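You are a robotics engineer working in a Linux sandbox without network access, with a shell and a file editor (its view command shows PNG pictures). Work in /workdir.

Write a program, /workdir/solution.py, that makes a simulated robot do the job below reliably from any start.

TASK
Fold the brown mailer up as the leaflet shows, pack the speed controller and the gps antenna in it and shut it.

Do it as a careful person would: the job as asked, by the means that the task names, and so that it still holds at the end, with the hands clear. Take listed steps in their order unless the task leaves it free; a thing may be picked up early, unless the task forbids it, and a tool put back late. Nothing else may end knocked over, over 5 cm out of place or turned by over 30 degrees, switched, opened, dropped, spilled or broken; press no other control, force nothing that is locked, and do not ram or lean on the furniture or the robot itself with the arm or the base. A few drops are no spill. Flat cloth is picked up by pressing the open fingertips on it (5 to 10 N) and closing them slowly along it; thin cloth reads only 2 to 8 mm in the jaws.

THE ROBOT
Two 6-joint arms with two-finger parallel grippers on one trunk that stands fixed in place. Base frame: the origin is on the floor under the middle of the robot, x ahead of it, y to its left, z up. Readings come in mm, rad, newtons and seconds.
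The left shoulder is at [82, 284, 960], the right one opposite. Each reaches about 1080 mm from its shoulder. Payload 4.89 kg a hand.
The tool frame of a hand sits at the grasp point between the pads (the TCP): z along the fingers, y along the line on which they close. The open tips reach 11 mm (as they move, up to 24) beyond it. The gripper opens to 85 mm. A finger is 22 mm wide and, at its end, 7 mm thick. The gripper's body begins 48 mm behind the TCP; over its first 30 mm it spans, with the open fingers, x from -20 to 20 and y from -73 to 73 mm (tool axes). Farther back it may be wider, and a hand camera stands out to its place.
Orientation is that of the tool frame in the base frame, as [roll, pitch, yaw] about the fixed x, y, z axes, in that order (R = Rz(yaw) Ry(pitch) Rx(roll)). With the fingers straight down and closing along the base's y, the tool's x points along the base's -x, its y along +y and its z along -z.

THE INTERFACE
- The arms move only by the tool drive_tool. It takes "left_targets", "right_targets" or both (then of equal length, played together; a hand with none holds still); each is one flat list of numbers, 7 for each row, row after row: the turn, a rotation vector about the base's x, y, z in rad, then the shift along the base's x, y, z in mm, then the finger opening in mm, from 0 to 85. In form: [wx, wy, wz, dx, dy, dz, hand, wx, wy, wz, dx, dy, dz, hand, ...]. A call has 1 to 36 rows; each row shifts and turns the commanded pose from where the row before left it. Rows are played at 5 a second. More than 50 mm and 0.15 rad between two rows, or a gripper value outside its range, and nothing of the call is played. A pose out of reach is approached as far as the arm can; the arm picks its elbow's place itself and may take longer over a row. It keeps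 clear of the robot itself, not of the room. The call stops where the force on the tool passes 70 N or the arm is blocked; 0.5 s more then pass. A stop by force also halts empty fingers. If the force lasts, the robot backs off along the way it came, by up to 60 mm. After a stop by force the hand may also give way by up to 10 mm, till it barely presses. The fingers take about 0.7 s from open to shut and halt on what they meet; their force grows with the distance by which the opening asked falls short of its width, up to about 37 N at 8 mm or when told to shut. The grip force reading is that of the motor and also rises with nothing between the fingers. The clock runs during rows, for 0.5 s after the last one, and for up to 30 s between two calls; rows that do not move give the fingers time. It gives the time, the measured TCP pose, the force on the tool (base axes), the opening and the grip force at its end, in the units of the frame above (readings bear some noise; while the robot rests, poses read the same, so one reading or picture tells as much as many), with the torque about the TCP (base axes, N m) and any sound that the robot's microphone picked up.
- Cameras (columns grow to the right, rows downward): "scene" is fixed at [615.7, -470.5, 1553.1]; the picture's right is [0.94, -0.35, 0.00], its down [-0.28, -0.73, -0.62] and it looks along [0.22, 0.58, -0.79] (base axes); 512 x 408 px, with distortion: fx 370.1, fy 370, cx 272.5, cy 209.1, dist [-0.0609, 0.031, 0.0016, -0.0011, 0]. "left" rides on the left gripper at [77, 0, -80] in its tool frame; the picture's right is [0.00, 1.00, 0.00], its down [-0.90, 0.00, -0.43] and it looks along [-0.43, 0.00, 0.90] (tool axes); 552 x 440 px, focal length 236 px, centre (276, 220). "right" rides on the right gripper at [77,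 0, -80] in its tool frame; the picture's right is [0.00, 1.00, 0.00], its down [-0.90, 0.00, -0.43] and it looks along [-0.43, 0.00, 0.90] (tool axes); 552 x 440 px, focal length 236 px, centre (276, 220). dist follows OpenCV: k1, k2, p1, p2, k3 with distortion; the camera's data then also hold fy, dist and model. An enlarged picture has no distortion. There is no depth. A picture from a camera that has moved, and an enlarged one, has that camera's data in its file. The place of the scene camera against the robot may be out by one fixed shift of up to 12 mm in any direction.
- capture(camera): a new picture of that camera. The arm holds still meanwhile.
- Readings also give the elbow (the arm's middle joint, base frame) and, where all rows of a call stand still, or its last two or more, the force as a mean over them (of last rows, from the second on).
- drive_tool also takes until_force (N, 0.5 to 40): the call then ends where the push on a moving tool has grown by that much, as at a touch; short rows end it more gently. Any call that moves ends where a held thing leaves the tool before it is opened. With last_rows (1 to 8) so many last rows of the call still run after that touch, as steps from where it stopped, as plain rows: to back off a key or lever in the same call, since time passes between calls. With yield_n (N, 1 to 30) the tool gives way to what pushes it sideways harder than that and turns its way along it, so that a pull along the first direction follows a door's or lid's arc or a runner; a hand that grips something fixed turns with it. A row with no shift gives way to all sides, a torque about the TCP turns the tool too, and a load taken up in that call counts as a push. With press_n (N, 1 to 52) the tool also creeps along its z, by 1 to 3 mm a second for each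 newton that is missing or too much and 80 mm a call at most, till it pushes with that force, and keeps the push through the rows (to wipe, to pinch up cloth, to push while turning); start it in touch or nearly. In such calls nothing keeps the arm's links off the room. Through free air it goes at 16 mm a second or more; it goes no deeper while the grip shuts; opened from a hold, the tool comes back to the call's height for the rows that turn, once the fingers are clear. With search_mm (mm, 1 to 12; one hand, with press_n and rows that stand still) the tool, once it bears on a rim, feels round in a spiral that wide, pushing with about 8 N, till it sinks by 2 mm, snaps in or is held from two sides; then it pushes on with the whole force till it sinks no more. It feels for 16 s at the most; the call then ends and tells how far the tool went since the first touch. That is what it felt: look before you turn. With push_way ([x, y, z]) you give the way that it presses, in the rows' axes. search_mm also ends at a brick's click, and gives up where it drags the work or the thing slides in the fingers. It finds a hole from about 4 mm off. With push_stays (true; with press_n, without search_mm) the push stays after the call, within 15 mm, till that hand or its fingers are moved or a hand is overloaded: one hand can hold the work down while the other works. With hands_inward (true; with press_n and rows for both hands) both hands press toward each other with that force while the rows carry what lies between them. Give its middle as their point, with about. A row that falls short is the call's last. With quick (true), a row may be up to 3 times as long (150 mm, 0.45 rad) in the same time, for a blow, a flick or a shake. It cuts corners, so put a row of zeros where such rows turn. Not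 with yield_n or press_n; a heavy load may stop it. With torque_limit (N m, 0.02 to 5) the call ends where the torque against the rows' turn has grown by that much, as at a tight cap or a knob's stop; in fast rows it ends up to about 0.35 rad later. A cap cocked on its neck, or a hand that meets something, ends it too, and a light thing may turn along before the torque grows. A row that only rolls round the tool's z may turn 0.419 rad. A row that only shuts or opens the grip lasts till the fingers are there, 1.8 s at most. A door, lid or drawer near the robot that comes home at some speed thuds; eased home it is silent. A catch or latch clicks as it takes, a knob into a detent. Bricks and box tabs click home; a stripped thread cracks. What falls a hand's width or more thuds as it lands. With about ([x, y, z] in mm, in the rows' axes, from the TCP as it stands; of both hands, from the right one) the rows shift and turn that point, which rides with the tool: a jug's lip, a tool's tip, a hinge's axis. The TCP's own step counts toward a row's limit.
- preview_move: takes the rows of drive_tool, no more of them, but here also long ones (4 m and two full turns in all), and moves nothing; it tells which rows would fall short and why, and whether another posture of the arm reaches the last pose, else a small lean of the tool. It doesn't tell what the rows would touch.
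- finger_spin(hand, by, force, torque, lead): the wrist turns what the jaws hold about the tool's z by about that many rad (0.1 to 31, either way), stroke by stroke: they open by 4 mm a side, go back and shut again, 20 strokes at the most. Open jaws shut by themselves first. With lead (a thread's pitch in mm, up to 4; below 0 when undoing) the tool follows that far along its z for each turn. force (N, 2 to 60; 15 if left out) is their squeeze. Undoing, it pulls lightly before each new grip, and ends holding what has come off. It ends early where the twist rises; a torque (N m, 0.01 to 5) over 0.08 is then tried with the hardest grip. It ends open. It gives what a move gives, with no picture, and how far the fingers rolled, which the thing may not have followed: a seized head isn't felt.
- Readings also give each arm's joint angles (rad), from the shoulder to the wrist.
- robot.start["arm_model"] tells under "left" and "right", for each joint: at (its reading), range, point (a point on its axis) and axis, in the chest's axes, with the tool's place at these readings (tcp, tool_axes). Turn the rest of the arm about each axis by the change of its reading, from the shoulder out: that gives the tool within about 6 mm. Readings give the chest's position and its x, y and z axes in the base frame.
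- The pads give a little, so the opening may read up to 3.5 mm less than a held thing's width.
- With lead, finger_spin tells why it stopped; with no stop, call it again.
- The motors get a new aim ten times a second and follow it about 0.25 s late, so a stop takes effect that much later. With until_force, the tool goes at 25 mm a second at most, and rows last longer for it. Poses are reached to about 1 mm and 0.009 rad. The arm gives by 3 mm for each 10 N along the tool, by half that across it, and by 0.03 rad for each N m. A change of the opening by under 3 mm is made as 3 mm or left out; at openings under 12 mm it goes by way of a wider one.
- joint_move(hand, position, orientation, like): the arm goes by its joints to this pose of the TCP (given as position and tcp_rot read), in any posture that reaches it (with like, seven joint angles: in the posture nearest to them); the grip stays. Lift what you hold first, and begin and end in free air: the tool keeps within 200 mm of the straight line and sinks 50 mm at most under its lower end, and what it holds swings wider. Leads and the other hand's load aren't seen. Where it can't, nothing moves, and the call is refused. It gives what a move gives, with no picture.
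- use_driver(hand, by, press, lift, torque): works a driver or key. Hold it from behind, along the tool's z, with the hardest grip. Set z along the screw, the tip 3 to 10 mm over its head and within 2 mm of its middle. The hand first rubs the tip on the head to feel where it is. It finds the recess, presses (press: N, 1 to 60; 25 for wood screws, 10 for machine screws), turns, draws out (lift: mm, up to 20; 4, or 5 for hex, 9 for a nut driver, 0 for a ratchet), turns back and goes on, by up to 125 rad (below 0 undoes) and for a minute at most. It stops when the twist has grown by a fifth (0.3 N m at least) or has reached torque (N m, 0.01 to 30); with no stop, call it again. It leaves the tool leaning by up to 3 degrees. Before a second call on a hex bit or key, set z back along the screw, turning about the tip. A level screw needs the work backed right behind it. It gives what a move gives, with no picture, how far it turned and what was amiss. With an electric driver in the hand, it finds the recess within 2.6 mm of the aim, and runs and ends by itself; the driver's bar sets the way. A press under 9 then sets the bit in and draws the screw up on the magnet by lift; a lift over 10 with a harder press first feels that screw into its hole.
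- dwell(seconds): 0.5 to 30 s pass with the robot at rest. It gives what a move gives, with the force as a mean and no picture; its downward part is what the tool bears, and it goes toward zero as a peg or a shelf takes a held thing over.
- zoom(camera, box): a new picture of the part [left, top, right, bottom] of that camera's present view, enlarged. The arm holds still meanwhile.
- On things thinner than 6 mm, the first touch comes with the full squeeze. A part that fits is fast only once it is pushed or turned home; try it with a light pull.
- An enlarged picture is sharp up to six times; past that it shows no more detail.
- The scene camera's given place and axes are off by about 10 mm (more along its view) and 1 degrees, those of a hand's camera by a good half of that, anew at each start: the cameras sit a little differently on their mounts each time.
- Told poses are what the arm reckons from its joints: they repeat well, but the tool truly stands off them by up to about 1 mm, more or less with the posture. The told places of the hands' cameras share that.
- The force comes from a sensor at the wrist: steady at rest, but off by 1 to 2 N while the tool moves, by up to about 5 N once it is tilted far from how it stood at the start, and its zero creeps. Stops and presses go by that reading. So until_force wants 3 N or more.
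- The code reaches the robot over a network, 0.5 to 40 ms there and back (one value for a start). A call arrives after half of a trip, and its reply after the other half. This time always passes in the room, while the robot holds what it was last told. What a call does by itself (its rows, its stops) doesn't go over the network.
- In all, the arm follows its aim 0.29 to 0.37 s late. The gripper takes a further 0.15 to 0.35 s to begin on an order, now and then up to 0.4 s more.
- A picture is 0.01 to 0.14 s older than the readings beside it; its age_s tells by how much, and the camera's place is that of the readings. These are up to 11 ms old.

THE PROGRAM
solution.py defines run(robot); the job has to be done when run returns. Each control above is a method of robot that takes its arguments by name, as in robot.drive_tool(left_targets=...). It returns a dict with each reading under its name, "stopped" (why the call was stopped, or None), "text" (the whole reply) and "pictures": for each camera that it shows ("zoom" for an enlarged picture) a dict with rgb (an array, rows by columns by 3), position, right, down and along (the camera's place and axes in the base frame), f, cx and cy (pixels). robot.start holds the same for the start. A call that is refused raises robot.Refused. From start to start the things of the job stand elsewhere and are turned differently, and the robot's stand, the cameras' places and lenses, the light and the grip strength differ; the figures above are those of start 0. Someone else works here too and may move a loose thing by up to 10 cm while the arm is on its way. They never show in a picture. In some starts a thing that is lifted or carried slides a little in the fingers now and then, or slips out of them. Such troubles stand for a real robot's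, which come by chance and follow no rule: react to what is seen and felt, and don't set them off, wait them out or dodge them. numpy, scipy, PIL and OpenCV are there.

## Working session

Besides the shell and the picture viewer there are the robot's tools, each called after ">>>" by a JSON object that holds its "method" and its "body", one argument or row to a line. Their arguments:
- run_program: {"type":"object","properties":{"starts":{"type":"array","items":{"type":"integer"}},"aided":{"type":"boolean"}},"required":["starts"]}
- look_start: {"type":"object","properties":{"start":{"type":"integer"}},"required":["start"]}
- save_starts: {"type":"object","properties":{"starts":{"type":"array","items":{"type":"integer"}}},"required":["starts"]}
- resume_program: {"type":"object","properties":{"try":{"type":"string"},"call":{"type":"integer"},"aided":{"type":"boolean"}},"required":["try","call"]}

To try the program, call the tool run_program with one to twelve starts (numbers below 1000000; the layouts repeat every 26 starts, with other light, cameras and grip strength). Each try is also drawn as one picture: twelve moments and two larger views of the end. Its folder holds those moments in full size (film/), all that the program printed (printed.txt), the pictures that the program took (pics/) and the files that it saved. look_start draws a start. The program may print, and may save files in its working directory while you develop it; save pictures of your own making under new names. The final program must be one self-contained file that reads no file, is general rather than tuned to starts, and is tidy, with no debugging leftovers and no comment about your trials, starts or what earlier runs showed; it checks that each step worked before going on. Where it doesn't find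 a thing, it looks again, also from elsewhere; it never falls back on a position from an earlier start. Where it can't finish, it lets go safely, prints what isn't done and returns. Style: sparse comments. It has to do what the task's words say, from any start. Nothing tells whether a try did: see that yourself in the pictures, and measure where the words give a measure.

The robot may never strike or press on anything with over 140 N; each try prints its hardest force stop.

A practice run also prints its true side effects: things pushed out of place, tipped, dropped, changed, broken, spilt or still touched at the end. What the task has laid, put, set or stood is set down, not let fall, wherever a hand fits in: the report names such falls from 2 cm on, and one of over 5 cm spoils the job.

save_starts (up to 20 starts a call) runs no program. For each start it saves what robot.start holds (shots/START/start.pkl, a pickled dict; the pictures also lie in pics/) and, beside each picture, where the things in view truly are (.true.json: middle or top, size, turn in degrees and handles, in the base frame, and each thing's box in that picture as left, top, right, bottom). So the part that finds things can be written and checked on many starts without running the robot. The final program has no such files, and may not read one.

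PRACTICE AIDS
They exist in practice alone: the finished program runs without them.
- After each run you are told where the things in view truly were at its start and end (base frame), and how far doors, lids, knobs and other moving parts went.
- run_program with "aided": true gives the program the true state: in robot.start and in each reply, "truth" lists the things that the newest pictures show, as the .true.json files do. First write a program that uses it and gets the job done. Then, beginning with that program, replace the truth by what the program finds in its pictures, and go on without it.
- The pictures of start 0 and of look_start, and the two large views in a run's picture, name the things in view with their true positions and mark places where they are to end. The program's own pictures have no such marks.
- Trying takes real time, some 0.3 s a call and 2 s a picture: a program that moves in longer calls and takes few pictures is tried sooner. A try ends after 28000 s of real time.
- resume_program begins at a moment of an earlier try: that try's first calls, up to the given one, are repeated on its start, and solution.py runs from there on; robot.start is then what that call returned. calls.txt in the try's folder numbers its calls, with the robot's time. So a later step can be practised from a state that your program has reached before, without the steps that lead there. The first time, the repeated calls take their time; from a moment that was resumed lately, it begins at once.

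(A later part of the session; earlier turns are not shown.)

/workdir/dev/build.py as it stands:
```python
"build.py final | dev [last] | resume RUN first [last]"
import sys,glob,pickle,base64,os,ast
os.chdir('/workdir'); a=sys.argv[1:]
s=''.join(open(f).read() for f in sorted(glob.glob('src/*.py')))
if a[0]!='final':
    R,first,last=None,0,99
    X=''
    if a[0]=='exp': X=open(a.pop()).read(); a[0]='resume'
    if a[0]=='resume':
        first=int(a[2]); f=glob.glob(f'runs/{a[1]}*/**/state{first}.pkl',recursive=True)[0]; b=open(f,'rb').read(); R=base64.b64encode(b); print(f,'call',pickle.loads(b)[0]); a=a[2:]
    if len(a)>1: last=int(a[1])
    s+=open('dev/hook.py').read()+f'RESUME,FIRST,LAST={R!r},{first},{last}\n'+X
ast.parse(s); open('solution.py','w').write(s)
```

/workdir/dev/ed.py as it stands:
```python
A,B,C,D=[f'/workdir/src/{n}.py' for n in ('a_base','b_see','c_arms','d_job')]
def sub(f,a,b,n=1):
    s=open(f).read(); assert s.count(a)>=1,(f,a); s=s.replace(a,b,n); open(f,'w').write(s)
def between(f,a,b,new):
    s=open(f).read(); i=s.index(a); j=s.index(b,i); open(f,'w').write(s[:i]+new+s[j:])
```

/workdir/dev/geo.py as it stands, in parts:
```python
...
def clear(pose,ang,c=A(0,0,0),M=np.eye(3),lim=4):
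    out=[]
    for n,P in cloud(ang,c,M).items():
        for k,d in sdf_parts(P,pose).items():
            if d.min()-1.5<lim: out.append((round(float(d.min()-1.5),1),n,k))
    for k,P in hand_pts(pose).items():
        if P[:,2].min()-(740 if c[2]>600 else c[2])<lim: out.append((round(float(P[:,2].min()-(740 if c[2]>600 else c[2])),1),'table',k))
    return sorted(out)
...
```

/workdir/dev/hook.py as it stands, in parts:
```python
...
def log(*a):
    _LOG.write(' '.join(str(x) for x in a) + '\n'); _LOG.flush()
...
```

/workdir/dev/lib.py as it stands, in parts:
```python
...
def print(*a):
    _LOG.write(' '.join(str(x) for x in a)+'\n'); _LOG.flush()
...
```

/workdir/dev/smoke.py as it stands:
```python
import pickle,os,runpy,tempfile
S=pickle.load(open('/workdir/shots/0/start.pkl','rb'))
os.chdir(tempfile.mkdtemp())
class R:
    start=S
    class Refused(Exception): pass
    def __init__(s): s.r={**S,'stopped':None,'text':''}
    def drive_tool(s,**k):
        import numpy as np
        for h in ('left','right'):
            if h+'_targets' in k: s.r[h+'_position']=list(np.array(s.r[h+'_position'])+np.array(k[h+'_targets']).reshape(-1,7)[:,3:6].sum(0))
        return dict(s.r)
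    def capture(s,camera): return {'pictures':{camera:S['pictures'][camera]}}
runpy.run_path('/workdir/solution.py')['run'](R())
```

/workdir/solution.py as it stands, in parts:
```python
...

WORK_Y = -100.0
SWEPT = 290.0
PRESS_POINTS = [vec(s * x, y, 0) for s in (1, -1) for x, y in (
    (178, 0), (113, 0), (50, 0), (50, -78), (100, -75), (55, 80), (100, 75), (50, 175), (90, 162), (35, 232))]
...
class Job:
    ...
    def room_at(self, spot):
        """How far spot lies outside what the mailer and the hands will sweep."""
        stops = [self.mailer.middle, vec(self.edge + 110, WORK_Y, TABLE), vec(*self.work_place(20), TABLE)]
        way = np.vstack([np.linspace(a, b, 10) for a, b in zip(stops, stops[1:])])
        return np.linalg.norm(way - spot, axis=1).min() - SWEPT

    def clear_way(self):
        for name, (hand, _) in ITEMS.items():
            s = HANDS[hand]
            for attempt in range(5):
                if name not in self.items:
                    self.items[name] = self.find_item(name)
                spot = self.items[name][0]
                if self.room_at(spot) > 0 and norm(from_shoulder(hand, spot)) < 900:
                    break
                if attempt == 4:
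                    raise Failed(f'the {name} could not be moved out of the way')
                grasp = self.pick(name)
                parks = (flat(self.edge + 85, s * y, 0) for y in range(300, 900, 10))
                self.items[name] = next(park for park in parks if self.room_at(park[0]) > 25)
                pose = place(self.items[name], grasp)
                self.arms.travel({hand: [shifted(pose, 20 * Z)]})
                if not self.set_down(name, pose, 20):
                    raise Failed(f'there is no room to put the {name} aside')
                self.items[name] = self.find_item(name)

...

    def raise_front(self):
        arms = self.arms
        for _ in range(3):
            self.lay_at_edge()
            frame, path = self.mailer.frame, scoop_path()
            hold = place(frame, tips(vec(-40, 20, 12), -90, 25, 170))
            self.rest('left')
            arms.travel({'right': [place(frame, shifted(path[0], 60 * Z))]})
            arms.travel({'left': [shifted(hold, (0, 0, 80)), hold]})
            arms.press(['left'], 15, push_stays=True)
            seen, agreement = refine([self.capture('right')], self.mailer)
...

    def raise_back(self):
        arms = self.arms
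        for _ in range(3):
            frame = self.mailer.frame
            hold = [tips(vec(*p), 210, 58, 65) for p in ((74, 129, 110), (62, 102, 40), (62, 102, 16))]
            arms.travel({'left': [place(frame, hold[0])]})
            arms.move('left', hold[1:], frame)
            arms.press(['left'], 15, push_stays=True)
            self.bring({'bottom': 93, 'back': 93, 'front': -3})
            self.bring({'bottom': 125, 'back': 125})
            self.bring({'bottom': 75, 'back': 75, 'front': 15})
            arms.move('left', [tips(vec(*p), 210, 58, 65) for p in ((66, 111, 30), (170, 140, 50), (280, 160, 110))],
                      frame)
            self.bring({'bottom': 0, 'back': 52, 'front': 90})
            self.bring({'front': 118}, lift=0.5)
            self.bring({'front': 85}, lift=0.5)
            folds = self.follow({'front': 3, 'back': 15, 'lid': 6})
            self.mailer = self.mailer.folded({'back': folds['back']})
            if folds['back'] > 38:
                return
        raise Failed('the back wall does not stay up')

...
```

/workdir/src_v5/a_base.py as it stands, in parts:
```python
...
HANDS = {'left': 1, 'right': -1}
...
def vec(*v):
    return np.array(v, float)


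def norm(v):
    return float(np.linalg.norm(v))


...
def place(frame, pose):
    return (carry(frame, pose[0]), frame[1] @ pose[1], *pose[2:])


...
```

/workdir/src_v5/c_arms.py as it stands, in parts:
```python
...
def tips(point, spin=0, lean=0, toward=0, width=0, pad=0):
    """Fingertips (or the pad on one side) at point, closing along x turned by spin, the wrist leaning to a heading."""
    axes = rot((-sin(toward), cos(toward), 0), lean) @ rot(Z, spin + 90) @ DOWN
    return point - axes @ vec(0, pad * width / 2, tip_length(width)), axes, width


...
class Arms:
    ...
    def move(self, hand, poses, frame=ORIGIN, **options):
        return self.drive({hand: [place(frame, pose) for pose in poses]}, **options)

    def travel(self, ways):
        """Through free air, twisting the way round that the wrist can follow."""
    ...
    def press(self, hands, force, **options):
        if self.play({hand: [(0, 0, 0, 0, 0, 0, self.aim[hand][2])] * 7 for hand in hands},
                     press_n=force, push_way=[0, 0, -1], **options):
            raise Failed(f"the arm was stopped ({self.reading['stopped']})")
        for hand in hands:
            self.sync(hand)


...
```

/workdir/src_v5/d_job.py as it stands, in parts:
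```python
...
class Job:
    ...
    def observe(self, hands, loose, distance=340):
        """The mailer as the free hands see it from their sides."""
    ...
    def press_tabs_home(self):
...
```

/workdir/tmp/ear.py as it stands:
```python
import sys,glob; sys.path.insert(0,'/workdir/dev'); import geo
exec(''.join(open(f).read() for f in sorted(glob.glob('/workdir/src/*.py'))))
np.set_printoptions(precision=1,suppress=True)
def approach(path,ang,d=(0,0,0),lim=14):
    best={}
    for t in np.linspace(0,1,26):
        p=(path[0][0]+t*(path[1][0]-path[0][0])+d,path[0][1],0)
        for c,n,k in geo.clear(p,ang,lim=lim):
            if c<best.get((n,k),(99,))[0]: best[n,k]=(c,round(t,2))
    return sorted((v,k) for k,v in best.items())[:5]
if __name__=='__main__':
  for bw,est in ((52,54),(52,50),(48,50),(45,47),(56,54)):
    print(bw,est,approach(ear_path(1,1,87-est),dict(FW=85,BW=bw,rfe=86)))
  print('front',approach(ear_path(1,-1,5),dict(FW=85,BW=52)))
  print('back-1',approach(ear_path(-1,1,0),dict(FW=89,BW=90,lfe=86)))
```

>>> {"method": "resume_program", "body": {
  "try": "054_start6",
  "call": 140,
  "aided": true
}}

```text
start 6: the program ran to its end; ended at 368 s after 26 calls; force stops 0; side effects: none; picture: runs/055_start6/film.png
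truly, at the start (base frame, mm): brown mailer middle [798.0, -4.0, 741.0], turned -120.0 degrees; speed controller middle [688.0, 303.0, 748.0], turned 98.0 degrees; brown mailer inside top [802.0, -6.0, 743.0], turned -120.0 degrees; gps antenna middle [781.0, -263.0, 748.0], turned 76.0 degrees; brown mailer right inner wall middle [710.0, -159.0, 741.0], turned to -0.0 degrees (shut 90.0, open 0.0); brown mailer right wall top middle [726.0, -131.0, 741.0], turned to -0.0 degrees (shut 90.0, open 0.0); brown mailer right outer wall middle [742.0, -102.0, 741.0], turned to -0.0 degrees (shut 90.0, open 0.0); brown mailer right back ear middle [817.0, -132.0, 741.0], turned to 0.0 degrees (shut 90.0, open 0.0); brown mailer left front ear middle [780.0, 124.0, 741.0], turned to -0.0 degrees (shut 90.0, open 0.0); brown mailer right front ear middle [678.0, -54.0, 741.0], turned to -0.0 degrees (shut 90.0, open 0.0); brown mailer right lid wing middle [892.0, -165.0, 741.0], turned to 0.0 degrees (shut 90.0, open 0.0); brown mailer left inner wall middle [886.0, 150.0, 741.0], turned to -0.0 degrees (shut 90.0, open 0.0); brown mailer left wall top middle [871.0, 123.0, 741.0], turned to -0.0 degrees (shut 90.0, open 0.0); brown mailer front wall middle [728.0, 36.0, 741.0], turned to 0.0 degrees (shut 90.0, open 0.0); brown mailer left outer wall middle [854.0, 94.0, 741.0], turned to -0.0 degrees (shut 90.0, open 0.0); brown mailer back wall middle [869.0, -44.0, 741.0], turned to -0.0 degrees (shut 90.0, open 0.0)
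truly, at the end (base frame, mm): brown mailer middle [715.0, 1.0, 741.0], turned 92.0 degrees; speed controller middle [666.0, 340.0, 748.0], turned 180.0 degrees; brown mailer inside top [711.0, 1.0, 743.0], turned 92.0 degrees; gps antenna middle [668.0, -420.0, 748.0], turned 64.0 degrees; brown mailer left lid wing middle [664.0, -94.0, 851.0], turned to -1.2 degrees (shut 90.0, open 0.0); brown mailer right lid wing middle [659.0, 93.0, 851.0], turned to 0.6 degrees (shut 90.0, open 0.0); brown mailer tuck flap middle [659.0, 0.0, 926.0], turned to 0.0 degrees (shut 90.0, open 0.0); brown mailer right wall top middle [713.0, 82.0, 800.0], turned to 94.6 degrees (shut 90.0, open 0.0); brown mailer left wall top middle [718.0, -79.0, 800.0], turned to 94.6 degrees (shut 90.0, open 0.0); brown mailer lid middle [662.0, 0.0, 850.0], turned to -1.5 degrees (shut 90.0, open 0.0); brown mailer right outer wall middle [713.0, 85.0, 771.0], turned to 89.5 degrees (shut 90.0, open 0.0); brown mailer left outer wall middle [718.0, -82.0, 771.0], turned to 89.5 degrees (shut 90.0, open 0.0); brown mailer right inner wall middle [713.0, 78.0, 771.0], turned to 84.7 degrees (shut 90.0, open 0.0); brown mailer left inner wall middle [718.0, -75.0, 771.0], turned to 84.7 degrees (shut 90.0, open 0.0); brown mailer left back ear middle [689.0, -80.0, 770.0], turned to 89.4 degrees (shut 90.0, open 0.0); brown mailer right back ear middle [683.0, 81.0, 770.0], turned to 89.4 degrees (shut 90.0, open 0.0)
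truly, parts that move: brown mailer right inner wall turns from 90 (shut) to 0 (open) degrees: -0 at the start, -0 to 110.6 on the way, 84.7 at the end; brown mailer right wall top turns from 90 (shut) to 0 (open) degrees: -0 at the start, -0 to 99.1 on the way, 94.6 at the end; brown mailer right outer wall turns from 90 (shut) to 0 (open) degrees: -0 at the start, -1.8 to 90.4 on the way, 89.5 at the end; brown mailer right back ear turns from 90 (shut) to 0 (open) degrees: 0 at the start, -0.1 to 90 on the way, 89.4 at the end; brown mailer left front ear turns from 90 (shut) to 0 (open) degrees: -0 at the start, -0 to 90 on the way, 89.4 at the end; brown mailer right front ear turns from 90 (shut) to 0 (open) degrees: -0 at the start, -0 to 90 on the way, 89.4 at the end; brown mailer right lid wing turns from 90 (shut) to 0 (open) degrees: 0 at the start, 0 to 1.4 on the way, 0.6 at the end; brown mailer left inner wall turns from 90 (shut) to 0 (open) degrees: -0 at the start, -0 to 101.5 on the way, 84.7 at the end
The mailer is packed and shut.
```

```bash
cd /workdir && cut -c1-200 runs/055_start6/log.txt | sed 's/<experiment:[0-9]*//'
```

```text
== step 99 exp after call 0 edge 582.2788802257668
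[1] 315s observe:694  lF=[-2  0  0] w=84.6 rF=[ 0 -1  1] w=84.6 M(715 1 741 y92 t0) row=90 rwt=83 riw=96 rbe=89 low=90 lwt=83 liw=97 lbe=89 spe[666, 340, 748] gps[668, -420, 748]
   SEE[3] observe:696 2 715.3 0.3 y92.1  a=0.91 {'lid': -2} err [ 0.3 -0.7  0.1] 
   SEE[3] observe:700 2 715.3 0.2 y92.2  a=0.89 {'lid': -2} err [ 0.3 -0.8  0.2] 
       {'right wall top': 83.1, 'right inner wall': 96.1, 'right outer wall': 89.5, 'left wall top': 82.6, 'left inner wall': 96.7}
[4] 318s experiment:1246  lF=[0 0 0] w=0.0  rfe=89 FW=89 BW=89
[5] 319s experiment:1246  lF=[0 0 0] w=0.0 
[6] 321s experiment:1246  lF=[-3  0 12] w=0.0 M(715 1 742 y92 t0) rwt=90 riw=89
       {'right wall top': 90.0, 'right inner wall': 89.3, 'right outer wall': 89.5, 'left wall top': 82.6, 'left inner wall': 96.7}
[7] 322s experiment:1247  lF=[ 0  0 -1] w=0.0 M(715 1 741 y92 t0)
       {'right wall top': 90.0, 'right inner wall': 89.3, 'right outer wall': 89.5, 'left wall top': 82.6, 'left inner wall': 96.7}
[8] 324s rest:645  lF=[ 0  0 -1] w=85.0  lfe=89
[9] 326s experiment:1246  lF=[0 0 0] w=0.0 
[10] 327s experiment:1246  lF=[0 0 0] w=0.0 
[11] 329s experiment:1246  lF=[-4  0 21] w=0.0  rwt=95 riw=85
       {'right wall top': 94.7, 'right inner wall': 84.7, 'right outer wall': 90.1, 'left wall top': 82.6, 'left inner wall': 96.7}
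[12] 330s experiment:1247  lF=[0 0 0] w=0.0 
       {'right wall top': 94.6, 'right inner wall': 84.7, 'right outer wall': 89.5, 'left wall top': 82.6, 'left inner wall': 96.7}
[13] 332s rest:645  lF=[ 0  0 -1] w=85.0 
[14] 338s experiment:1246  rF=[0 0 1] w=0.0 
[15] 339s experiment:1246  rF=[ 0 -1  0] w=0.0 
[16] 341s experiment:1246  rF=[-5 -1 21] w=0.0 M(715 1 742 y92 t0) lwt=95 liw=84
       {'right wall top': 94.6, 'right inner wall': 84.7, 'right outer wall': 89.5, 'left wall top': 95.0, 'left inner wall': 84.3}
[17] 343s experiment:1247  rF=[0 0 0] w=0.0 
       {'right wall top': 94.6, 'right inner wall': 84.7, 'right outer wall': 89.5, 'left wall top': 95.0, 'left inner wall': 84.3}
[18] 348s rest:645  rF=[ 0 -1  0] w=85.0 
[19] 355s experiment:1246  rF=[0 0 1] w=0.0 
[20] 356s experiment:1246  rF=[0 0 1] w=0.0 
[21] 358s experiment:1246  rF=[-8 -3 34] w=0.0 M(715 1 741 y92 t0)
       {'right wall top': 94.6, 'right inner wall': 84.7, 'right outer wall': 89.5, 'left wall top': 94.7, 'left inner wall': 84.6}
[22] 360s experiment:1247  rF=[0 0 1] w=0.0 
       {'right wall top': 94.6, 'right inner wall': 84.7, 'right outer wall': 89.5, 'left wall top': 94.6, 'left inner wall': 84.7}
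[23] 365s rest:645  rF=[1 0 1] w=84.6 
[24] 368s observe:694  lF=[-2  1  0] w=85.0 rF=[0 0 0] w=84.6 
   SEE[26] observe:696 2 715.4 0.6 y92.0  a=0.92 {'lid': -2} err [ 0.4 -0.4  0. ] 
   SEE[26] observe:700 2 715.4 0.8 y92.0  a=0.93 {'lid': -2} err [ 0.4 -0.2  0. ] 
       {'right wall top': 94.6, 'right inner wall': 84.7, 'right outer wall': 89.5, 'left wall top': 94.6, 'left inner wall': 84.7}
END 26 367.7
```

```bash
cd /workdir && python3 - <<'E'
exec(open('dev/ed.py').read())
between(D,'    def press_tabs_home','    # ---- packing','''    def press_tabs_home(self):
        arms = self.arms
        self.mailer = self.observe(HANDS, {'lid': 6})
        for hand, s in HANDS.items():
            way = [place(self.mailer.frame, tips(vec(s * x, -8, z), 90)) for x, z in ((190, 150), (76, 95), (76, 70))]
            arms.travel({hand: way})
            arms.press([hand], 13)
            arms.move(hand, way[1::-1])

''')
E
python3 dev/mock.py f 0 19 23 2>&1 | grep -E "press_tabs|pack:|observe|FAIL|time"; python3 dev/mock.py q
```

```text
time 348 calls 159 pics 39
press_tabs_home:1012 left travel-mailer n= 3 min -2 @ 19
press_tabs_home:1012 right travel-mailer n= 3 min -2 @ 23
time 349 calls 159 pics 39
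```

```bash
cd /workdir && cat > tmp/pt.py <<'E'
exec(open('/workdir/tmp/ear.py').read().split("if __name__")[0])
ang=dict(FW=89,BW=90,rfe=90,lfe=90,rbe=90,lbe=90,row=90,low=90,rwt=82,lwt=82,riw=98,liw=98)
for y in (-8,-16,-22):
  for spin in (90,0):
    print(y,spin,[geo.clear(tips(vec(76,y,z),spin),ang,lim=16)[:3] for z in (95,70)])
E
python3 tmp/pt.py
```

```text
-8 90 [[(-2.9, 'TF', 'coup-'), (-2.5, 'TF', 'drv-'), (10.0, 'LID', 'coup-')], [(-3.2, 'LID', 'coup-'), (-2.8, 'LID', 'drv-'), (-2.5, 'TF', 'drv-')]]
-8 0 [[(-2.0, 'TF', 'plug')], [(-2.0, 'TF', 'plug'), (7.1, 'riw', 'pad+'), (7.1, 'riw', 'pad-')]]
-16 90 [[(3.9, 'TF', 'coup-'), (4.3, 'TF', 'drv-')], [(3.9, 'LID', 'coup-'), (4.3, 'LID', 'drv-'), (4.3, 'TF', 'drv-')]]
-16 0 [[(6.0, 'TF', 'plug')], [(6.0, 'TF', 'plug'), (7.1, 'riw', 'pad+'), (7.1, 'riw', 'pad-')]]
-22 90 [[(9.9, 'TF', 'coup-'), (10.3, 'TF', 'drv-')], [(7.1, 'riw', 'pad+'), (7.1, 'riw', 'pad-'), (7.1, 'rwt', 'pad+')]]
-22 0 [[(12.0, 'TF', 'plug')], [(7.1, 'riw', 'pad+'), (7.1, 'riw', 'pad-'), (7.1, 'rwt', 'pad+')]]
```

```bash
cd /workdir && python3 - <<'E'
exec(open('dev/ed.py').read())
sub(D,"tips(vec(s * x, -8, z), 90)) for x, z in ((190, 150)","tips(vec(s * x, -26, z), 90)) for x, z in ((190, 150)")
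E
python3 dev/mock.py f 0 19 23 2>&1 | grep -E "press_tabs|pack:|observe|FAIL|time"; python3 dev/mock.py q; awk 'length>120' src/*.py;  python3 dev/build.py final; python3 dev/smoke.py; python3 dev/build.py dev
```

```text
time 348 calls 159 pics 39
press_tabs_home:1012 left travel-mailer n= 3 min 7 @ 0
press_tabs_home:1012 right travel-mailer n= 3 min 7 @ 0
time 349 calls 159 pics 39
Stopped: the speed controller could not be picked up. Not done: fold the front wall, fold the back wall, fold the first side, fold the second side, pack the items, fold the flaps of the lid, shut the lid
```

```bash
cd /workdir && cat > tmp/ev.py <<'E'
import glob,re,sys,numpy as np
for d in sorted(sum((glob.glob(f'/workdir/runs/{a}_start*') for a in sys.argv[1:]),[])):
    L=open(d+'/log.txt').read().split('\n'); pos={}; out=[]
    for l in L:
        m=re.match(r'\[(\d+)\] (?:\d+s )?(\w+)',l)
        if not m: continue
        fn=m[2]
        for k,v in re.findall(r' (spe|gps)\[([^\]]*)\]',l):
            v=np.array([float(x) for x in v.split(',')])
            if k in pos and fn in('pick','observe','find_item','capture','survey','drag','find_blank','rest','pack_item') and np.linalg.norm((v-pos[k])[:2])>12 : out.append(f'{k} jump{np.linalg.norm(v-pos[k]):.0f}@{fn}[{m[1]}]')
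            if k in pos and v[2]<pos[k][2]-10 and fn not in('set_down',): out.append(f'{k} FELL{pos[k][2]-v[2]:.0f}@{fn}[{m[1]}]')
            pos[k]=v
        mm=re.search(r'M\((\S+) (\S+) (\S+) y(\S+)',l)
        if mm:
            v=np.array([float(x) for x in mm.groups()[:2]])
            if 'M' in pos and fn not in('drag','bring') and np.linalg.norm(v-pos['M'])>10: out.append(f'M{np.linalg.norm(v-pos["M"]):.0f}@{fn}[{m[1]}]')
            pos['M']=v
        if 'thud' in l: out.append(f'thud[{m[1]}]')
    print(d.split('/')[-1],' '.join(out))
E
python3 tmp/ev.py 041 045 047 048 052 054
```

```text
041_start0 
041_start23 
041_start24 spe FELL20@lay_in[161]
045_start1 
045_start2 
045_start3 
045_start4 M12@let_go[93] M22@let_go[94]
045_start5 
045_start6 
047_start10 
047_start2 
047_start4 gps FELL19@lay_in[189]
047_start7 gps FELL20@clear_way[37]
047_start8 
047_start9 
048_start11 
048_start12 M10@shut[232]
048_start13 M12@shut[230] M13@shut[242]
048_start14 gps jump84@pick[166]
048_start15 
048_start16 
052_start13 
052_start14 spe jump55@pick[159]
052_start17 
052_start18 
052_start19 M15@fold_ears[74] M14@roll_side[89] M97@let_go[114]
052_start20 gps jump63@pick[145] gps jump38@pick[146] gps jump20@pick[147]
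054_start1 
054_start12 
054_start19 
054_start21 spe jump59@pick[22]
054_start22 
054_start25 
054_start3 spe jump68@pick[142]
054_start6 gps jump95@pick[34]
```

```bash
cd /workdir && python3 - <<'E'
exec(open('dev/ed.py').read())
sub(D,'''WORK_Y = -100.0
SWEPT = 290.0
''','''WORK_Y = -100.0
SWEPT_RADIUS = 290.0
''')
sub(D,".min() - SWEPT\n",".min() - SWEPT_RADIUS\n")
sub(D,'''    def raise_front(self):
''','''    def raise_front(self):
        """Scoops the front wall up over the table's edge, and by it turns the lid toward the robot."""
''')
sub(D,'''    def raise_back(self):
''','''    def raise_back(self):
        """With the back wall pinned down, rolls the bottom over their crease till it keeps a set."""
''')
sub(D,'''    def clear_way(self):
''','''    def clear_way(self):
        """Puts aside any item that the mailer would shove."""
''')
E
python3 -m pyflakes src/*.py 2>/dev/null | head -3; python3 dev/build.py final; python3 -m pyflakes solution.py; python3 - <<'E'
import ast,re
s=open('/workdir/solution.py').read(); t=ast.parse(s)
names=[n.name for n in ast.walk(t) if isinstance(n,(ast.FunctionDef,ast.ClassDef))]+[x.id for n in t.body if isinstance(n,ast.Assign) for tg in n.targets for x in ast.walk(tg) if isinstance(x,ast.Name)]
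print('unused',[n for n in set(names) if len(re.findall(r'\b'+n+r'\b',s))<2], 'long',[i for i,l in enumerate(s.split('\n')) if len(l)>120], len(s.split('\n')))
E
python3 dev/smoke.py; cp -r src src_v6
```

```text
unused ['run'] long [] 1165
Stopped: the speed controller could not be picked up. Not done: fold the front wall, fold the back wall, fold the first side, fold the second side, pack the items, fold the flaps of the lid, shut the lid
python3.13: No module named pyflakes
```

>>> {"method": "run_program", "body": {
  "starts": [1040,1041,1042,1043,1044,1045,1046,1047,1048,1049]
}}

```text
start 1040: the program ran to its end; ended at 495 s after 232 calls; force stops 0; side effects: none; picture: runs/056_start1040/film.png
truly, at the start (base frame, mm): brown mailer middle [807.0, 227.0, 741.0], turned -158.0 degrees; speed controller middle [946.0, 401.0, 748.0], turned 38.0 degrees; brown mailer inside top [809.0, 223.0, 743.0], turned -158.0 degrees; gps antenna middle [826.0, -288.0, 748.0], turned -12.0 degrees; brown mailer right front ear middle [682.0, 261.0, 741.0], turned to -0.0 degrees (shut 90.0, open 0.0); brown mailer right inner wall middle [643.0, 159.0, 741.0], turned to -0.0 degrees (shut 90.0, open 0.0); brown mailer right wall top middle [672.0, 171.0, 741.0], turned to -0.0 degrees (shut 90.0, open 0.0); brown mailer right outer wall middle [703.0, 184.0, 741.0], turned to -0.0 degrees (shut 90.0, open 0.0); brown mailer front wall middle [776.0, 301.0, 741.0], turned to 0.0 degrees (shut 90.0, open 0.0); brown mailer right back ear middle [743.0, 114.0, 741.0], turned to 0.0 degrees (shut 90.0, open 0.0); brown mailer left front ear middle [871.0, 339.0, 741.0], turned to -0.0 degrees (shut 90.0, open 0.0); brown mailer right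 lid wing middle [782.0, 43.0, 741.0], turned to 0.0 degrees (shut 90.0, open 0.0); brown mailer back wall middle [838.0, 152.0, 741.0], turned to -0.0 degrees (shut 90.0, open 0.0)
truly, at the end (base frame, mm): brown mailer middle [741.0, -4.0, 741.0], turned 92.0 degrees; brown mailer lid middle [741.0, -4.0, 798.0], turned to 91.4 degrees (shut 90.0, open 0.0); brown mailer left wall top middle [745.0, -84.0, 801.0], turned to 89.7 degrees (shut 90.0, open 0.0); brown mailer right wall top middle [738.0, 77.0, 801.0], turned to 88.9 degrees (shut 90.0, open 0.0); brown mailer front wall middle [793.0, -1.0, 771.0], turned to 89.2 degrees (shut 90.0, open 0.0); brown mailer tuck flap middle [790.0, -2.0, 770.0], turned to 88.2 degrees (shut 90.0, open 0.0); brown mailer left lid wing middle [743.0, -76.0, 777.0], turned to 89.0 degrees (shut 90.0, open 0.0); brown mailer right lid wing middle [737.0, 69.0, 777.0], turned to 89.0 degrees (shut 90.0, open 0.0); brown mailer left inner wall middle [745.0, -80.0, 772.0], turned to 89.6 degrees (shut 90.0, open 0.0); brown mailer right inner wall middle [738.0, 73.0, 772.0], turned to 90.4 degrees (shut 90.0, open 0.0); brown mailer back wall middle [691.0, -6.0, 771.0], turned to 91.3 degrees (shut 90.0, open 0.0); brown mailer left outer wall middle [745.0, -87.0, 771.0], turned to 89.5 degrees (shut 90.0, open 0.0); brown mailer right outer wall middle [738.0, 80.0, 771.0], turned to 89.5 degrees (shut 90.0, open 0.0)
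truly, parts that move: brown mailer right front ear turns from 90 (shut) to 0 (open) degrees: -0 at the start, -0 to 90 on the way, 89.4 at the end; brown mailer right inner wall turns from 90 (shut) to 0 (open) degrees: -0 at the start, -0 to 110.4 on the way, 90.4 at the end; brown mailer right wall top turns from 90 (shut) to 0 (open) degrees: -0 at the start, -0 to 99.1 on the way, 88.9 at the end; brown mailer right outer wall turns from 90 (shut) to 0 (open) degrees: -0 at the start, -1.8 to 90.4 on the way, 89.5 at the end; brown mailer front wall turns from 90 (shut) to 0 (open) degrees: 0 at the start, -0.4 to 117.9 on the way, 89.2 at the end; brown mailer right back ear turns from 90 (shut) to 0 (open) degrees: 0 at the start, 0 to 90 on the way, 89.4 at the end; brown mailer left front ear turns from 90 (shut) to 0 (open) degrees: -0 at the start, -0 to 89.8 on the way, 89.4 at the end; brown mailer right lid wing turns from 90 (shut) to 0 (open) degrees: 0 at the start, -0.1 to 89.1 on the way, 89 at the end
The mailer is packed and shut.

start 1041: the program ran to its end; ended at 472 s after 214 calls; force stops 0; side effects: none; picture: runs/056_start1041/film.png
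truly, at the start (base frame, mm): brown mailer middle [773.0, -46.0, 741.0], turned -58.0 degrees; speed controller middle [778.0, 363.0, 748.0], turned -129.0 degrees; brown mailer inside top [776.0, -44.0, 743.0], turned -58.0 degrees; gps antenna middle [669.0, -384.0, 748.0], turned -72.0 degrees; brown mailer left inner wall middle [679.0, 106.0, 741.0], turned to -0.0 degrees (shut 90.0, open 0.0); brown mailer left wall top middle [696.0, 78.0, 741.0], turned to -0.0 degrees (shut 90.0, open 0.0); brown mailer left front ear middle [651.0, 0.0, 741.0], turned to -0.0 degrees (shut 90.0, open 0.0); brown mailer left outer wall middle [713.0, 50.0, 741.0], turned to -0.0 degrees (shut 90.0, open 0.0); brown mailer right front ear middle [759.0, -175.0, 741.0], turned to -0.0 degrees (shut 90.0, open 0.0); brown mailer front wall middle [704.0, -88.0, 741.0], turned to 0.0 degrees (shut 90.0, open 0.0); brown mailer left back ear middle [787.0, 83.0, 741.0], turned to 0.0 degrees (shut 90.0, open 0.0); brown mailer right outer wall middle [832.0, -142.0, 741.0], turned to -0.0 degrees (shut 90.0, open 0.0); brown mailer right wall top middle [849.0, -170.0, 741.0], turned to -0.0 degrees (shut 90.0, open 0.0); brown mailer right inner wall middle [866.0, -197.0, 741.0], turned to -0.0 degrees (shut 90.0, open 0.0); brown mailer left lid wing middle [860.0, 118.0, 741.0], turned to 0.0 degrees (shut 90.0, open 0.0); brown mailer back wall middle [842.0, -3.0, 741.0], turned to -0.0 degrees (shut 90.0, open 0.0)
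truly, at the end (base frame, mm): brown mailer middle [713.0, -1.0, 741.0], turned 93.0 degrees; brown mailer lid middle [713.0, -1.0, 798.0], turned to 91.4 degrees (shut 90.0, open 0.0); brown mailer right wall top middle [709.0, 79.0, 801.0], turned to 90.1 degrees (shut 90.0, open 0.0); brown mailer left wall top middle [717.0, -81.0, 801.0], turned to 90.3 degrees (shut 90.0, open 0.0); brown mailer front wall middle [765.0, 1.0, 771.0], turned to 89.3 degrees (shut 90.0, open 0.0); brown mailer tuck flap middle [762.0, 1.0, 770.0], turned to 88.2 degrees (shut 90.0, open 0.0); brown mailer right lid wing middle [709.0, 71.0, 777.0], turned to 89.0 degrees (shut 90.0, open 0.0); brown mailer left lid wing middle [715.0, -74.0, 777.0], turned to 89.0 degrees (shut 90.0, open 0.0); brown mailer right inner wall middle [710.0, 75.0, 772.0], turned to 89.2 degrees (shut 90.0, open 0.0); brown mailer left inner wall middle [716.0, -78.0, 772.0], turned to 89.0 degrees (shut 90.0, open 0.0); brown mailer back wall middle [662.0, -4.0, 771.0], turned to 91.1 degrees (shut 90.0, open 0.0); brown mailer right outer wall middle [709.0, 82.0, 771.0], turned to 89.5 degrees (shut 90.0, open 0.0); brown mailer left outer wall middle [717.0, -85.0, 771.0], turned to 89.5 degrees (shut 90.0, open 0.0); leaflet middle [1124.0, 21.0, 873.0], turned -98.0 degrees
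truly, parts that move: brown mailer left inner wall turns from 90 (shut) to 0 (open) degrees: -0 at the start, -0 to 101.6 on the way, 89 at the end; brown mailer left wall top turns from 90 (shut) to 0 (open) degrees: -0 at the start, -0.2 to 99.3 on the way, 90.3 at the end; brown mailer left front ear turns from 90 (shut) to 0 (open) degrees: -0 at the start, -0 to 90 on the way, 89.4 at the end; brown mailer left outer wall turns from 90 (shut) to 0 (open) degrees: -0 at the start, -0.1 to 90.4 on the way, 89.5 at the end; brown mailer right front ear turns from 90 (shut) to 0 (open) degrees: -0 at the start, -0 to 90 on the way, 89.4 at the end; brown mailer front wall turns from 90 (shut) to 0 (open) degrees: 0 at the start, -1.4 to 117.7 on the way, 89.3 at the end; brown mailer left back ear turns from 90 (shut) to 0 (open) degrees: 0 at the start, 0 to 90 on the way, 89.4 at the end; brown mailer right outer wall turns from 90 (shut) to 0 (open) degrees: -0 at the start, -1.8 to 90.4 on the way, 89.5 at the end
The mailer is packed and shut.

start 1042: the program ran to its end; ended at 455 s after 208 calls; force stops 0; side effects: none; picture: runs/056_start1042/film.png
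truly, at the start (base frame, mm): brown mailer middle [714.0, 17.0, 741.0], turned -112.0 degrees; speed controller middle [809.0, 299.0, 748.0], turned -167.0 degrees; brown mailer inside top [718.0, 15.0, 743.0], turned -112.0 degrees; gps antenna middle [800.0, -263.0, 748.0], turned -74.0 degrees; brown mailer right inner wall middle [648.0, -149.0, 741.0], turned to -0.0 degrees (shut 90.0, open 0.0); brown mailer right wall top middle [660.0, -119.0, 741.0], turned to -0.0 degrees (shut 90.0, open 0.0); brown mailer right back ear middle [750.0, -108.0, 741.0], turned to 0.0 degrees (shut 90.0, open 0.0); brown mailer right outer wall middle [672.0, -88.0, 741.0], turned to -0.0 degrees (shut 90.0, open 0.0); brown mailer right lid wing middle [829.0, -130.0, 741.0], turned to 0.0 degrees (shut 90.0, open 0.0); brown mailer right front ear middle [602.0, -49.0, 741.0], turned to -0.0 degrees (shut 90.0, open 0.0); brown mailer back wall middle [790.0, -13.0, 741.0], turned to -0.0 degrees (shut 90.0, open 0.0); brown mailer lid middle [863.0, -43.0, 741.0], turned to -0.0 degrees (shut 90.0, open 0.0); brown mailer tuck flap middle [933.0, -71.0, 741.0], turned to -0.0 degrees (shut 90.0, open 0.0); brown mailer front wall middle [639.0, 47.0, 741.0], turned to 0.0 degrees (shut 90.0, open 0.0); brown mailer left lid wing middle [898.0, 44.0, 741.0], turned to 0.0 degrees (shut 90.0, open 0.0); brown mailer left back ear middle [826.0, 82.0, 741.0], turned to 0.0 degrees (shut 90.0, open 0.0)
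truly, at the end (base frame, mm): brown mailer middle [712.0, 0.0, 741.0], turned 91.0 degrees; brown mailer lid middle [711.0, 0.0, 798.0], turned to 91.3 degrees (shut 90.0, open 0.0); brown mailer right wall top middle [710.0, 80.0, 801.0], turned to 89.7 degrees (shut 90.0, open 0.0); brown mailer left wall top middle [713.0, -81.0, 801.0], turned to 89.0 degrees (shut 90.0, open 0.0); brown mailer front wall middle [763.0, 1.0, 771.0], turned to 89.1 degrees (shut 90.0, open 0.0); brown mailer tuck flap middle [760.0, 1.0, 770.0], turned to 88.2 degrees (shut 90.0, open 0.0); brown mailer right lid wing middle [709.0, 72.0, 777.0], turned to 89.0 degrees (shut 90.0, open 0.0); brown mailer left lid wing middle [712.0, -73.0, 777.0], turned to 89.0 degrees (shut 90.0, open 0.0); brown mailer right inner wall middle [710.0, 76.0, 772.0], turned to 89.6 degrees (shut 90.0, open 0.0); brown mailer left inner wall middle [713.0, -77.0, 772.0], turned to 90.3 degrees (shut 90.0, open 0.0); brown mailer back wall middle [661.0, -2.0, 771.0], turned to 91.3 degrees (shut 90.0, open 0.0); brown mailer right outer wall middle [710.0, 83.0, 771.0], turned to 89.5 degrees (shut 90.0, open 0.0); brown mailer left outer wall middle [714.0, -84.0, 771.0], turned to 89.5 degrees (shut 90.0, open 0.0); leaflet middle [1110.0, -127.0, 873.0], turned -102.0 degrees
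truly, parts that move: brown mailer right inner wall turns from 90 (shut) to 0 (open) degrees: -0 at the start, -0.6 to 109.7 on the way, 89.6 at the end; brown mailer right wall top turns from 90 (shut) to 0 (open) degrees: -0 at the start, -0.5 to 99.2 on the way, 89.7 at the end; brown mailer right back ear turns from 90 (shut) to 0 (open) degrees: 0 at the start, 0 to 90 on the way, 89.4 at the end; brown mailer right outer wall turns from 90 (shut) to 0 (open) degrees: -0 at the start, -1.8 to 90.4 on the way, 89.5 at the end; brown mailer right lid wing turns from 90 (shut) to 0 (open) degrees: 0 at the start, 0 to 89.1 on the way, 89 at the end; brown mailer right front ear turns from 90 (shut) to 0 (open) degrees: -0 at the start, -0 to 90 on the way, 89.4 at the end; brown mailer back wall turns from 90 (shut) to 0 (open) degrees: -0 at the start, -0.1 to 122.8 on the way, 91.3 at the end; brown mailer lid turns from 90 (shut) to 0 (open) degrees: -0 at the start, -1.4 to 91.3 on the way, 91.3 at the end
The mailer is packed and shut.

start 1043: the program ran to its end; ended at 488 s after 217 calls; force stops 0; side effects: none; picture: runs/056_start1043/film.png
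truly, at the start (base frame, mm): brown mailer middle [855.0, -101.0, 741.0], turned 129.0 degrees; speed controller middle [726.0, 316.0, 748.0], turned 126.0 degrees; brown mailer inside top [852.0, -103.0, 743.0], turned 129.0 degrees; gps antenna middle [861.0, -318.0, 748.0], turned -125.0 degrees; brown mailer right inner wall middle [743.0, 37.0, 741.0], turned to -0.0 degrees (shut 90.0, open 0.0); brown mailer tuck flap middle [672.0, -249.0, 741.0], turned to -0.0 degrees (shut 90.0, open 0.0); brown mailer right wall top middle [763.0, 13.0, 741.0], turned to -0.0 degrees (shut 90.0, open 0.0); brown mailer right lid wing middle [671.0, -129.0, 741.0], turned to 0.0 degrees (shut 90.0, open 0.0); brown mailer right outer wall middle [784.0, -13.0, 741.0], turned to -0.0 degrees (shut 90.0, open 0.0); brown mailer lid middle [730.0, -202.0, 741.0], turned to -0.0 degrees (shut 90.0, open 0.0); brown mailer right back ear middle [729.0, -71.0, 741.0], turned to 0.0 degrees (shut 90.0, open 0.0); brown mailer right front ear middle [852.0, 29.0, 741.0], turned to -0.0 degrees (shut 90.0, open 0.0); brown mailer left lid wing middle [789.0, -274.0, 741.0], turned to 0.0 degrees (shut 90.0, open 0.0); brown mailer back wall middle [792.0, -152.0, 741.0], turned to -0.0 degrees (shut 90.0, open 0.0)
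truly, at the end (base frame, mm): brown mailer lid middle [709.0, -1.0, 798.0], turned to 91.3 degrees (shut 90.0, open 0.0); brown mailer right wall top middle [707.0, 79.0, 801.0], turned to 89.0 degrees (shut 90.0, open 0.0); brown mailer left wall top middle [712.0, -81.0, 801.0], turned to 89.6 degrees (shut 90.0, open 0.0); brown mailer front wall middle [761.0, 1.0, 771.0], turned to 89.1 degrees (shut 90.0, open 0.0); brown mailer tuck flap middle [758.0, 1.0, 770.0], turned to 88.2 degrees (shut 90.0, open 0.0); brown mailer right lid wing middle [706.0, 71.0, 777.0], turned to 89.0 degrees (shut 90.0, open 0.0); brown mailer left lid wing middle [710.0, -73.0, 777.0], turned to 89.0 degrees (shut 90.0, open 0.0); brown mailer right inner wall middle [707.0, 75.0, 772.0], turned to 90.3 degrees (shut 90.0, open 0.0); brown mailer left inner wall middle [712.0, -77.0, 772.0], turned to 89.7 degrees (shut 90.0, open 0.0); brown mailer back wall middle [658.0, -3.0, 771.0], turned to 91.3 degrees (shut 90.0, open 0.0); brown mailer right outer wall middle [707.0, 82.0, 771.0], turned to 89.5 degrees (shut 90.0, open 0.0); brown mailer left outer wall middle [712.0, -85.0, 771.0], turned to 89.5 degrees (shut 90.0, open 0.0); leaflet middle [1138.0, -155.0, 873.0], turned -94.0 degrees
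truly, parts that move: brown mailer right inner wall turns from 90 (shut) to 0 (open) degrees: -0 at the start, -0 to 109.6 on the way, 90.3 at the end; brown mailer tuck flap turns from 90 (shut) to 0 (open) degrees: -0 at the start, -0 to 88.2 on the way, 88.2 at the end; brown mailer right wall top turns from 90 (shut) to 0 (open) degrees: -0 at the start, -0 to 99.2 on the way, 89 at the end; brown mailer right lid wing turns from 90 (shut) to 0 (open) degrees: 0 at the start, -0.1 to 89.1 on the way, 89 at the end; brown mailer right outer wall turns from 90 (shut) to 0 (open) degrees: -0 at the start, -1.8 to 90.4 on the way, 89.5 at the end; brown mailer lid turns from 90 (shut) to 0 (open) degrees: -0 at the start, -1.4 to 91.3 on the way, 91.3 at the end; brown mailer right back ear turns from 90 (shut) to 0 (open) degrees: 0 at the start, 0 to 90 on the way, 89.4 at the end; brown mailer right front ear turns from 90 (shut) to 0 (open) degrees: -0 at the start, -0 to 90 on the way, 89.4 at the end
The mailer is packed and shut.

start 1044: the program ran to its end; ended at 524 s after 236 calls; force stops 0; side effects: none; picture: runs/056_start1044/film.png
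truly, at the start (base frame, mm): brown mailer middle [823.0, -181.0, 741.0], turned 52.0 degrees; speed controller middle [902.0, 218.0, 748.0], turned 162.0 degrees; brown mailer inside top [820.0, -179.0, 743.0], turned 52.0 degrees; gps antenna middle [968.0, -286.0, 748.0], turned 82.0 degrees; brown mailer left inner wall middle [715.0, -322.0, 741.0], turned to -0.0 degrees (shut 90.0, open 0.0); brown mailer left wall top middle [734.0, -297.0, 741.0], turned to -0.0 degrees (shut 90.0, open 0.0); brown mailer left lid wing middle [639.0, -158.0, 741.0], turned to 0.0 degrees (shut 90.0, open 0.0); brown mailer left back ear middle [698.0, -214.0, 741.0], turned to 0.0 degrees (shut 90.0, open 0.0); brown mailer left outer wall middle [754.0, -271.0, 741.0], turned to -0.0 degrees (shut 90.0, open 0.0); brown mailer left front ear middle [824.0, -311.0, 741.0], turned to -0.0 degrees (shut 90.0, open 0.0); brown mailer lid middle [696.0, -84.0, 741.0], turned to -0.0 degrees (shut 90.0, open 0.0); brown mailer back wall middle [759.0, -132.0, 741.0], turned to -0.0 degrees (shut 90.0, open 0.0); brown mailer tuck flap middle [636.0, -37.0, 741.0], turned to -0.0 degrees (shut 90.0, open 0.0)
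truly, at the end (base frame, mm): brown mailer lid middle [740.0, 0.0, 798.0], turned to 91.5 degrees (shut 90.0, open 0.0); brown mailer left wall top middle [744.0, -80.0, 801.0], turned to 90.4 degrees (shut 90.0, open 0.0); brown mailer right wall top middle [737.0, 80.0, 801.0], turned to 88.5 degrees (shut 90.0, open 0.0); brown mailer front wall middle [792.0, 2.0, 771.0], turned to 89.2 degrees (shut 90.0, open 0.0); brown mailer tuck flap middle [789.0, 2.0, 770.0], turned to 88.1 degrees (shut 90.0, open 0.0); brown mailer left lid wing middle [742.0, -72.0, 777.0], turned to 89.0 degrees (shut 90.0, open 0.0); brown mailer right lid wing middle [737.0, 72.0, 777.0], turned to 89.0 degrees (shut 90.0, open 0.0); brown mailer left inner wall middle [744.0, -76.0, 772.0], turned to 88.9 degrees (shut 90.0, open 0.0); brown mailer right inner wall middle [738.0, 76.0, 772.0], turned to 90.8 degrees (shut 90.0, open 0.0); brown mailer back wall middle [690.0, -2.0, 771.0], turned to 91.2 degrees (shut 90.0, open 0.0); brown mailer left outer wall middle [744.0, -84.0, 771.0], turned to 89.5 degrees (shut 90.0, open 0.0); brown mailer right outer wall middle [737.0, 83.0, 771.0], turned to 89.5 degrees (shut 90.0, open 0.0)
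truly, parts that move: brown mailer left inner wall turns from 90 (shut) to 0 (open) degrees: -0 at the start, -0 to 99.7 on the way, 88.9 at the end; brown mailer left wall top turns from 90 (shut) to 0 (open) degrees: -0 at the start, -0.2 to 98.6 on the way, 90.4 at the end; brown mailer left lid wing turns from 90 (shut) to 0 (open) degrees: 0 at the start, -1.4 to 89 on the way, 89 at the end; brown mailer left back ear turns from 90 (shut) to 0 (open) degrees: 0 at the start, 0 to 90 on the way, 89.5 at the end; brown mailer left outer wall turns from 90 (shut) to 0 (open) degrees: -0 at the start, -0.3 to 90.4 on the way, 89.5 at the end; brown mailer left front ear turns from 90 (shut) to 0 (open) degrees: -0 at the start, -0 to 90 on the way, 89.4 at the end; brown mailer lid turns from 90 (shut) to 0 (open) degrees: -0 at the start, -1.4 to 91.5 on the way, 91.5 at the end; brown mailer back wall turns from 90 (shut) to 0 (open) degrees: -0 at the start, -0.1 to 122.1 on the way, 91.2 at the end
The mailer is packed and shut.

start 1045: the program ran to its end; ended at 436 s after 203 calls; force stops 0; side effects: none; picture: runs/056_start1045/film.png
truly, at the start (base frame, mm): brown mailer middle [751.0, -48.0, 741.0], turned -124.0 degrees; speed controller middle [793.0, 317.0, 748.0], turned -54.0 degrees; brown mailer inside top [754.0, -50.0, 743.0], turned -124.0 degrees; gps antenna middle [784.0, -269.0, 748.0], turned 128.0 degrees; brown mailer right inner wall middle [651.0, -195.0, 741.0], turned to -0.0 degrees (shut 90.0, open 0.0); brown mailer right wall top middle [669.0, -169.0, 741.0], turned to -0.0 degrees (shut 90.0, open 0.0); brown mailer right back ear middle [759.0, -177.0, 741.0], turned to 0.0 degrees (shut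 90.0, open 0.0); brown mailer right outer wall middle [687.0, -142.0, 741.0], turned to -0.0 degrees (shut 90.0, open 0.0); brown mailer left front ear middle [742.0, 81.0, 741.0], turned to -0.0 degrees (shut 90.0, open 0.0); brown mailer right lid wing middle [831.0, -216.0, 741.0], turned to 0.0 degrees (shut 90.0, open 0.0); brown mailer right front ear middle [627.0, -88.0, 741.0], turned to -0.0 degrees (shut 90.0, open 0.0); brown mailer front wall middle [684.0, -3.0, 741.0], turned to 0.0 degrees (shut 90.0, open 0.0); brown mailer left inner wall middle [850.0, 99.0, 741.0], turned to -0.0 degrees (shut 90.0, open 0.0); brown mailer left wall top middle [832.0, 73.0, 741.0], turned to -0.0 degrees (shut 90.0, open 0.0); brown mailer left outer wall middle [814.0, 46.0, 741.0], turned to -0.0 degrees (shut 90.0, open 0.0); brown mailer back wall middle [818.0, -94.0, 741.0], turned to -0.0 degrees (shut 90.0, open 0.0)
truly, at the end (base frame, mm): brown mailer middle [712.0, 0.0, 741.0], turned 91.0 degrees; brown mailer lid middle [712.0, 0.0, 799.0], turned to 90.7 degrees (shut 90.0, open 0.0); brown mailer left wall top middle [714.0, -80.0, 801.0], turned to 90.2 degrees (shut 90.0, open 0.0); brown mailer right wall top middle [711.0, 80.0, 801.0], turned to 89.2 degrees (shut 90.0, open 0.0); brown mailer tuck flap middle [761.0, 1.0, 771.0], turned to 88.8 degrees (shut 90.0, open 0.0); brown mailer front wall middle [764.0, 1.0, 771.0], turned to 89.2 degrees (shut 90.0, open 0.0); brown mailer left lid wing middle [713.0, -73.0, 777.0], turned to 88.9 degrees (shut 90.0, open 0.0); brown mailer right lid wing middle [710.0, 72.0, 777.0], turned to 89.0 degrees (shut 90.0, open 0.0); brown mailer left inner wall middle [714.0, -77.0, 772.0], turned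 to 89.1 degrees (shut 90.0, open 0.0); brown mailer right inner wall middle [711.0, 76.0, 772.0], turned to 90.1 degrees (shut 90.0, open 0.0); brown mailer back wall middle [661.0, -1.0, 771.0], turned to 91.2 degrees (shut 90.0, open 0.0); brown mailer left outer wall middle [714.0, -84.0, 771.0], turned to 89.5 degrees (shut 90.0, open 0.0); brown mailer right outer wall middle [711.0, 83.0, 771.0], turned to 89.5 degrees (shut 90.0, open 0.0); leaflet middle [1113.0, 21.0, 873.0], turned -83.0 degrees
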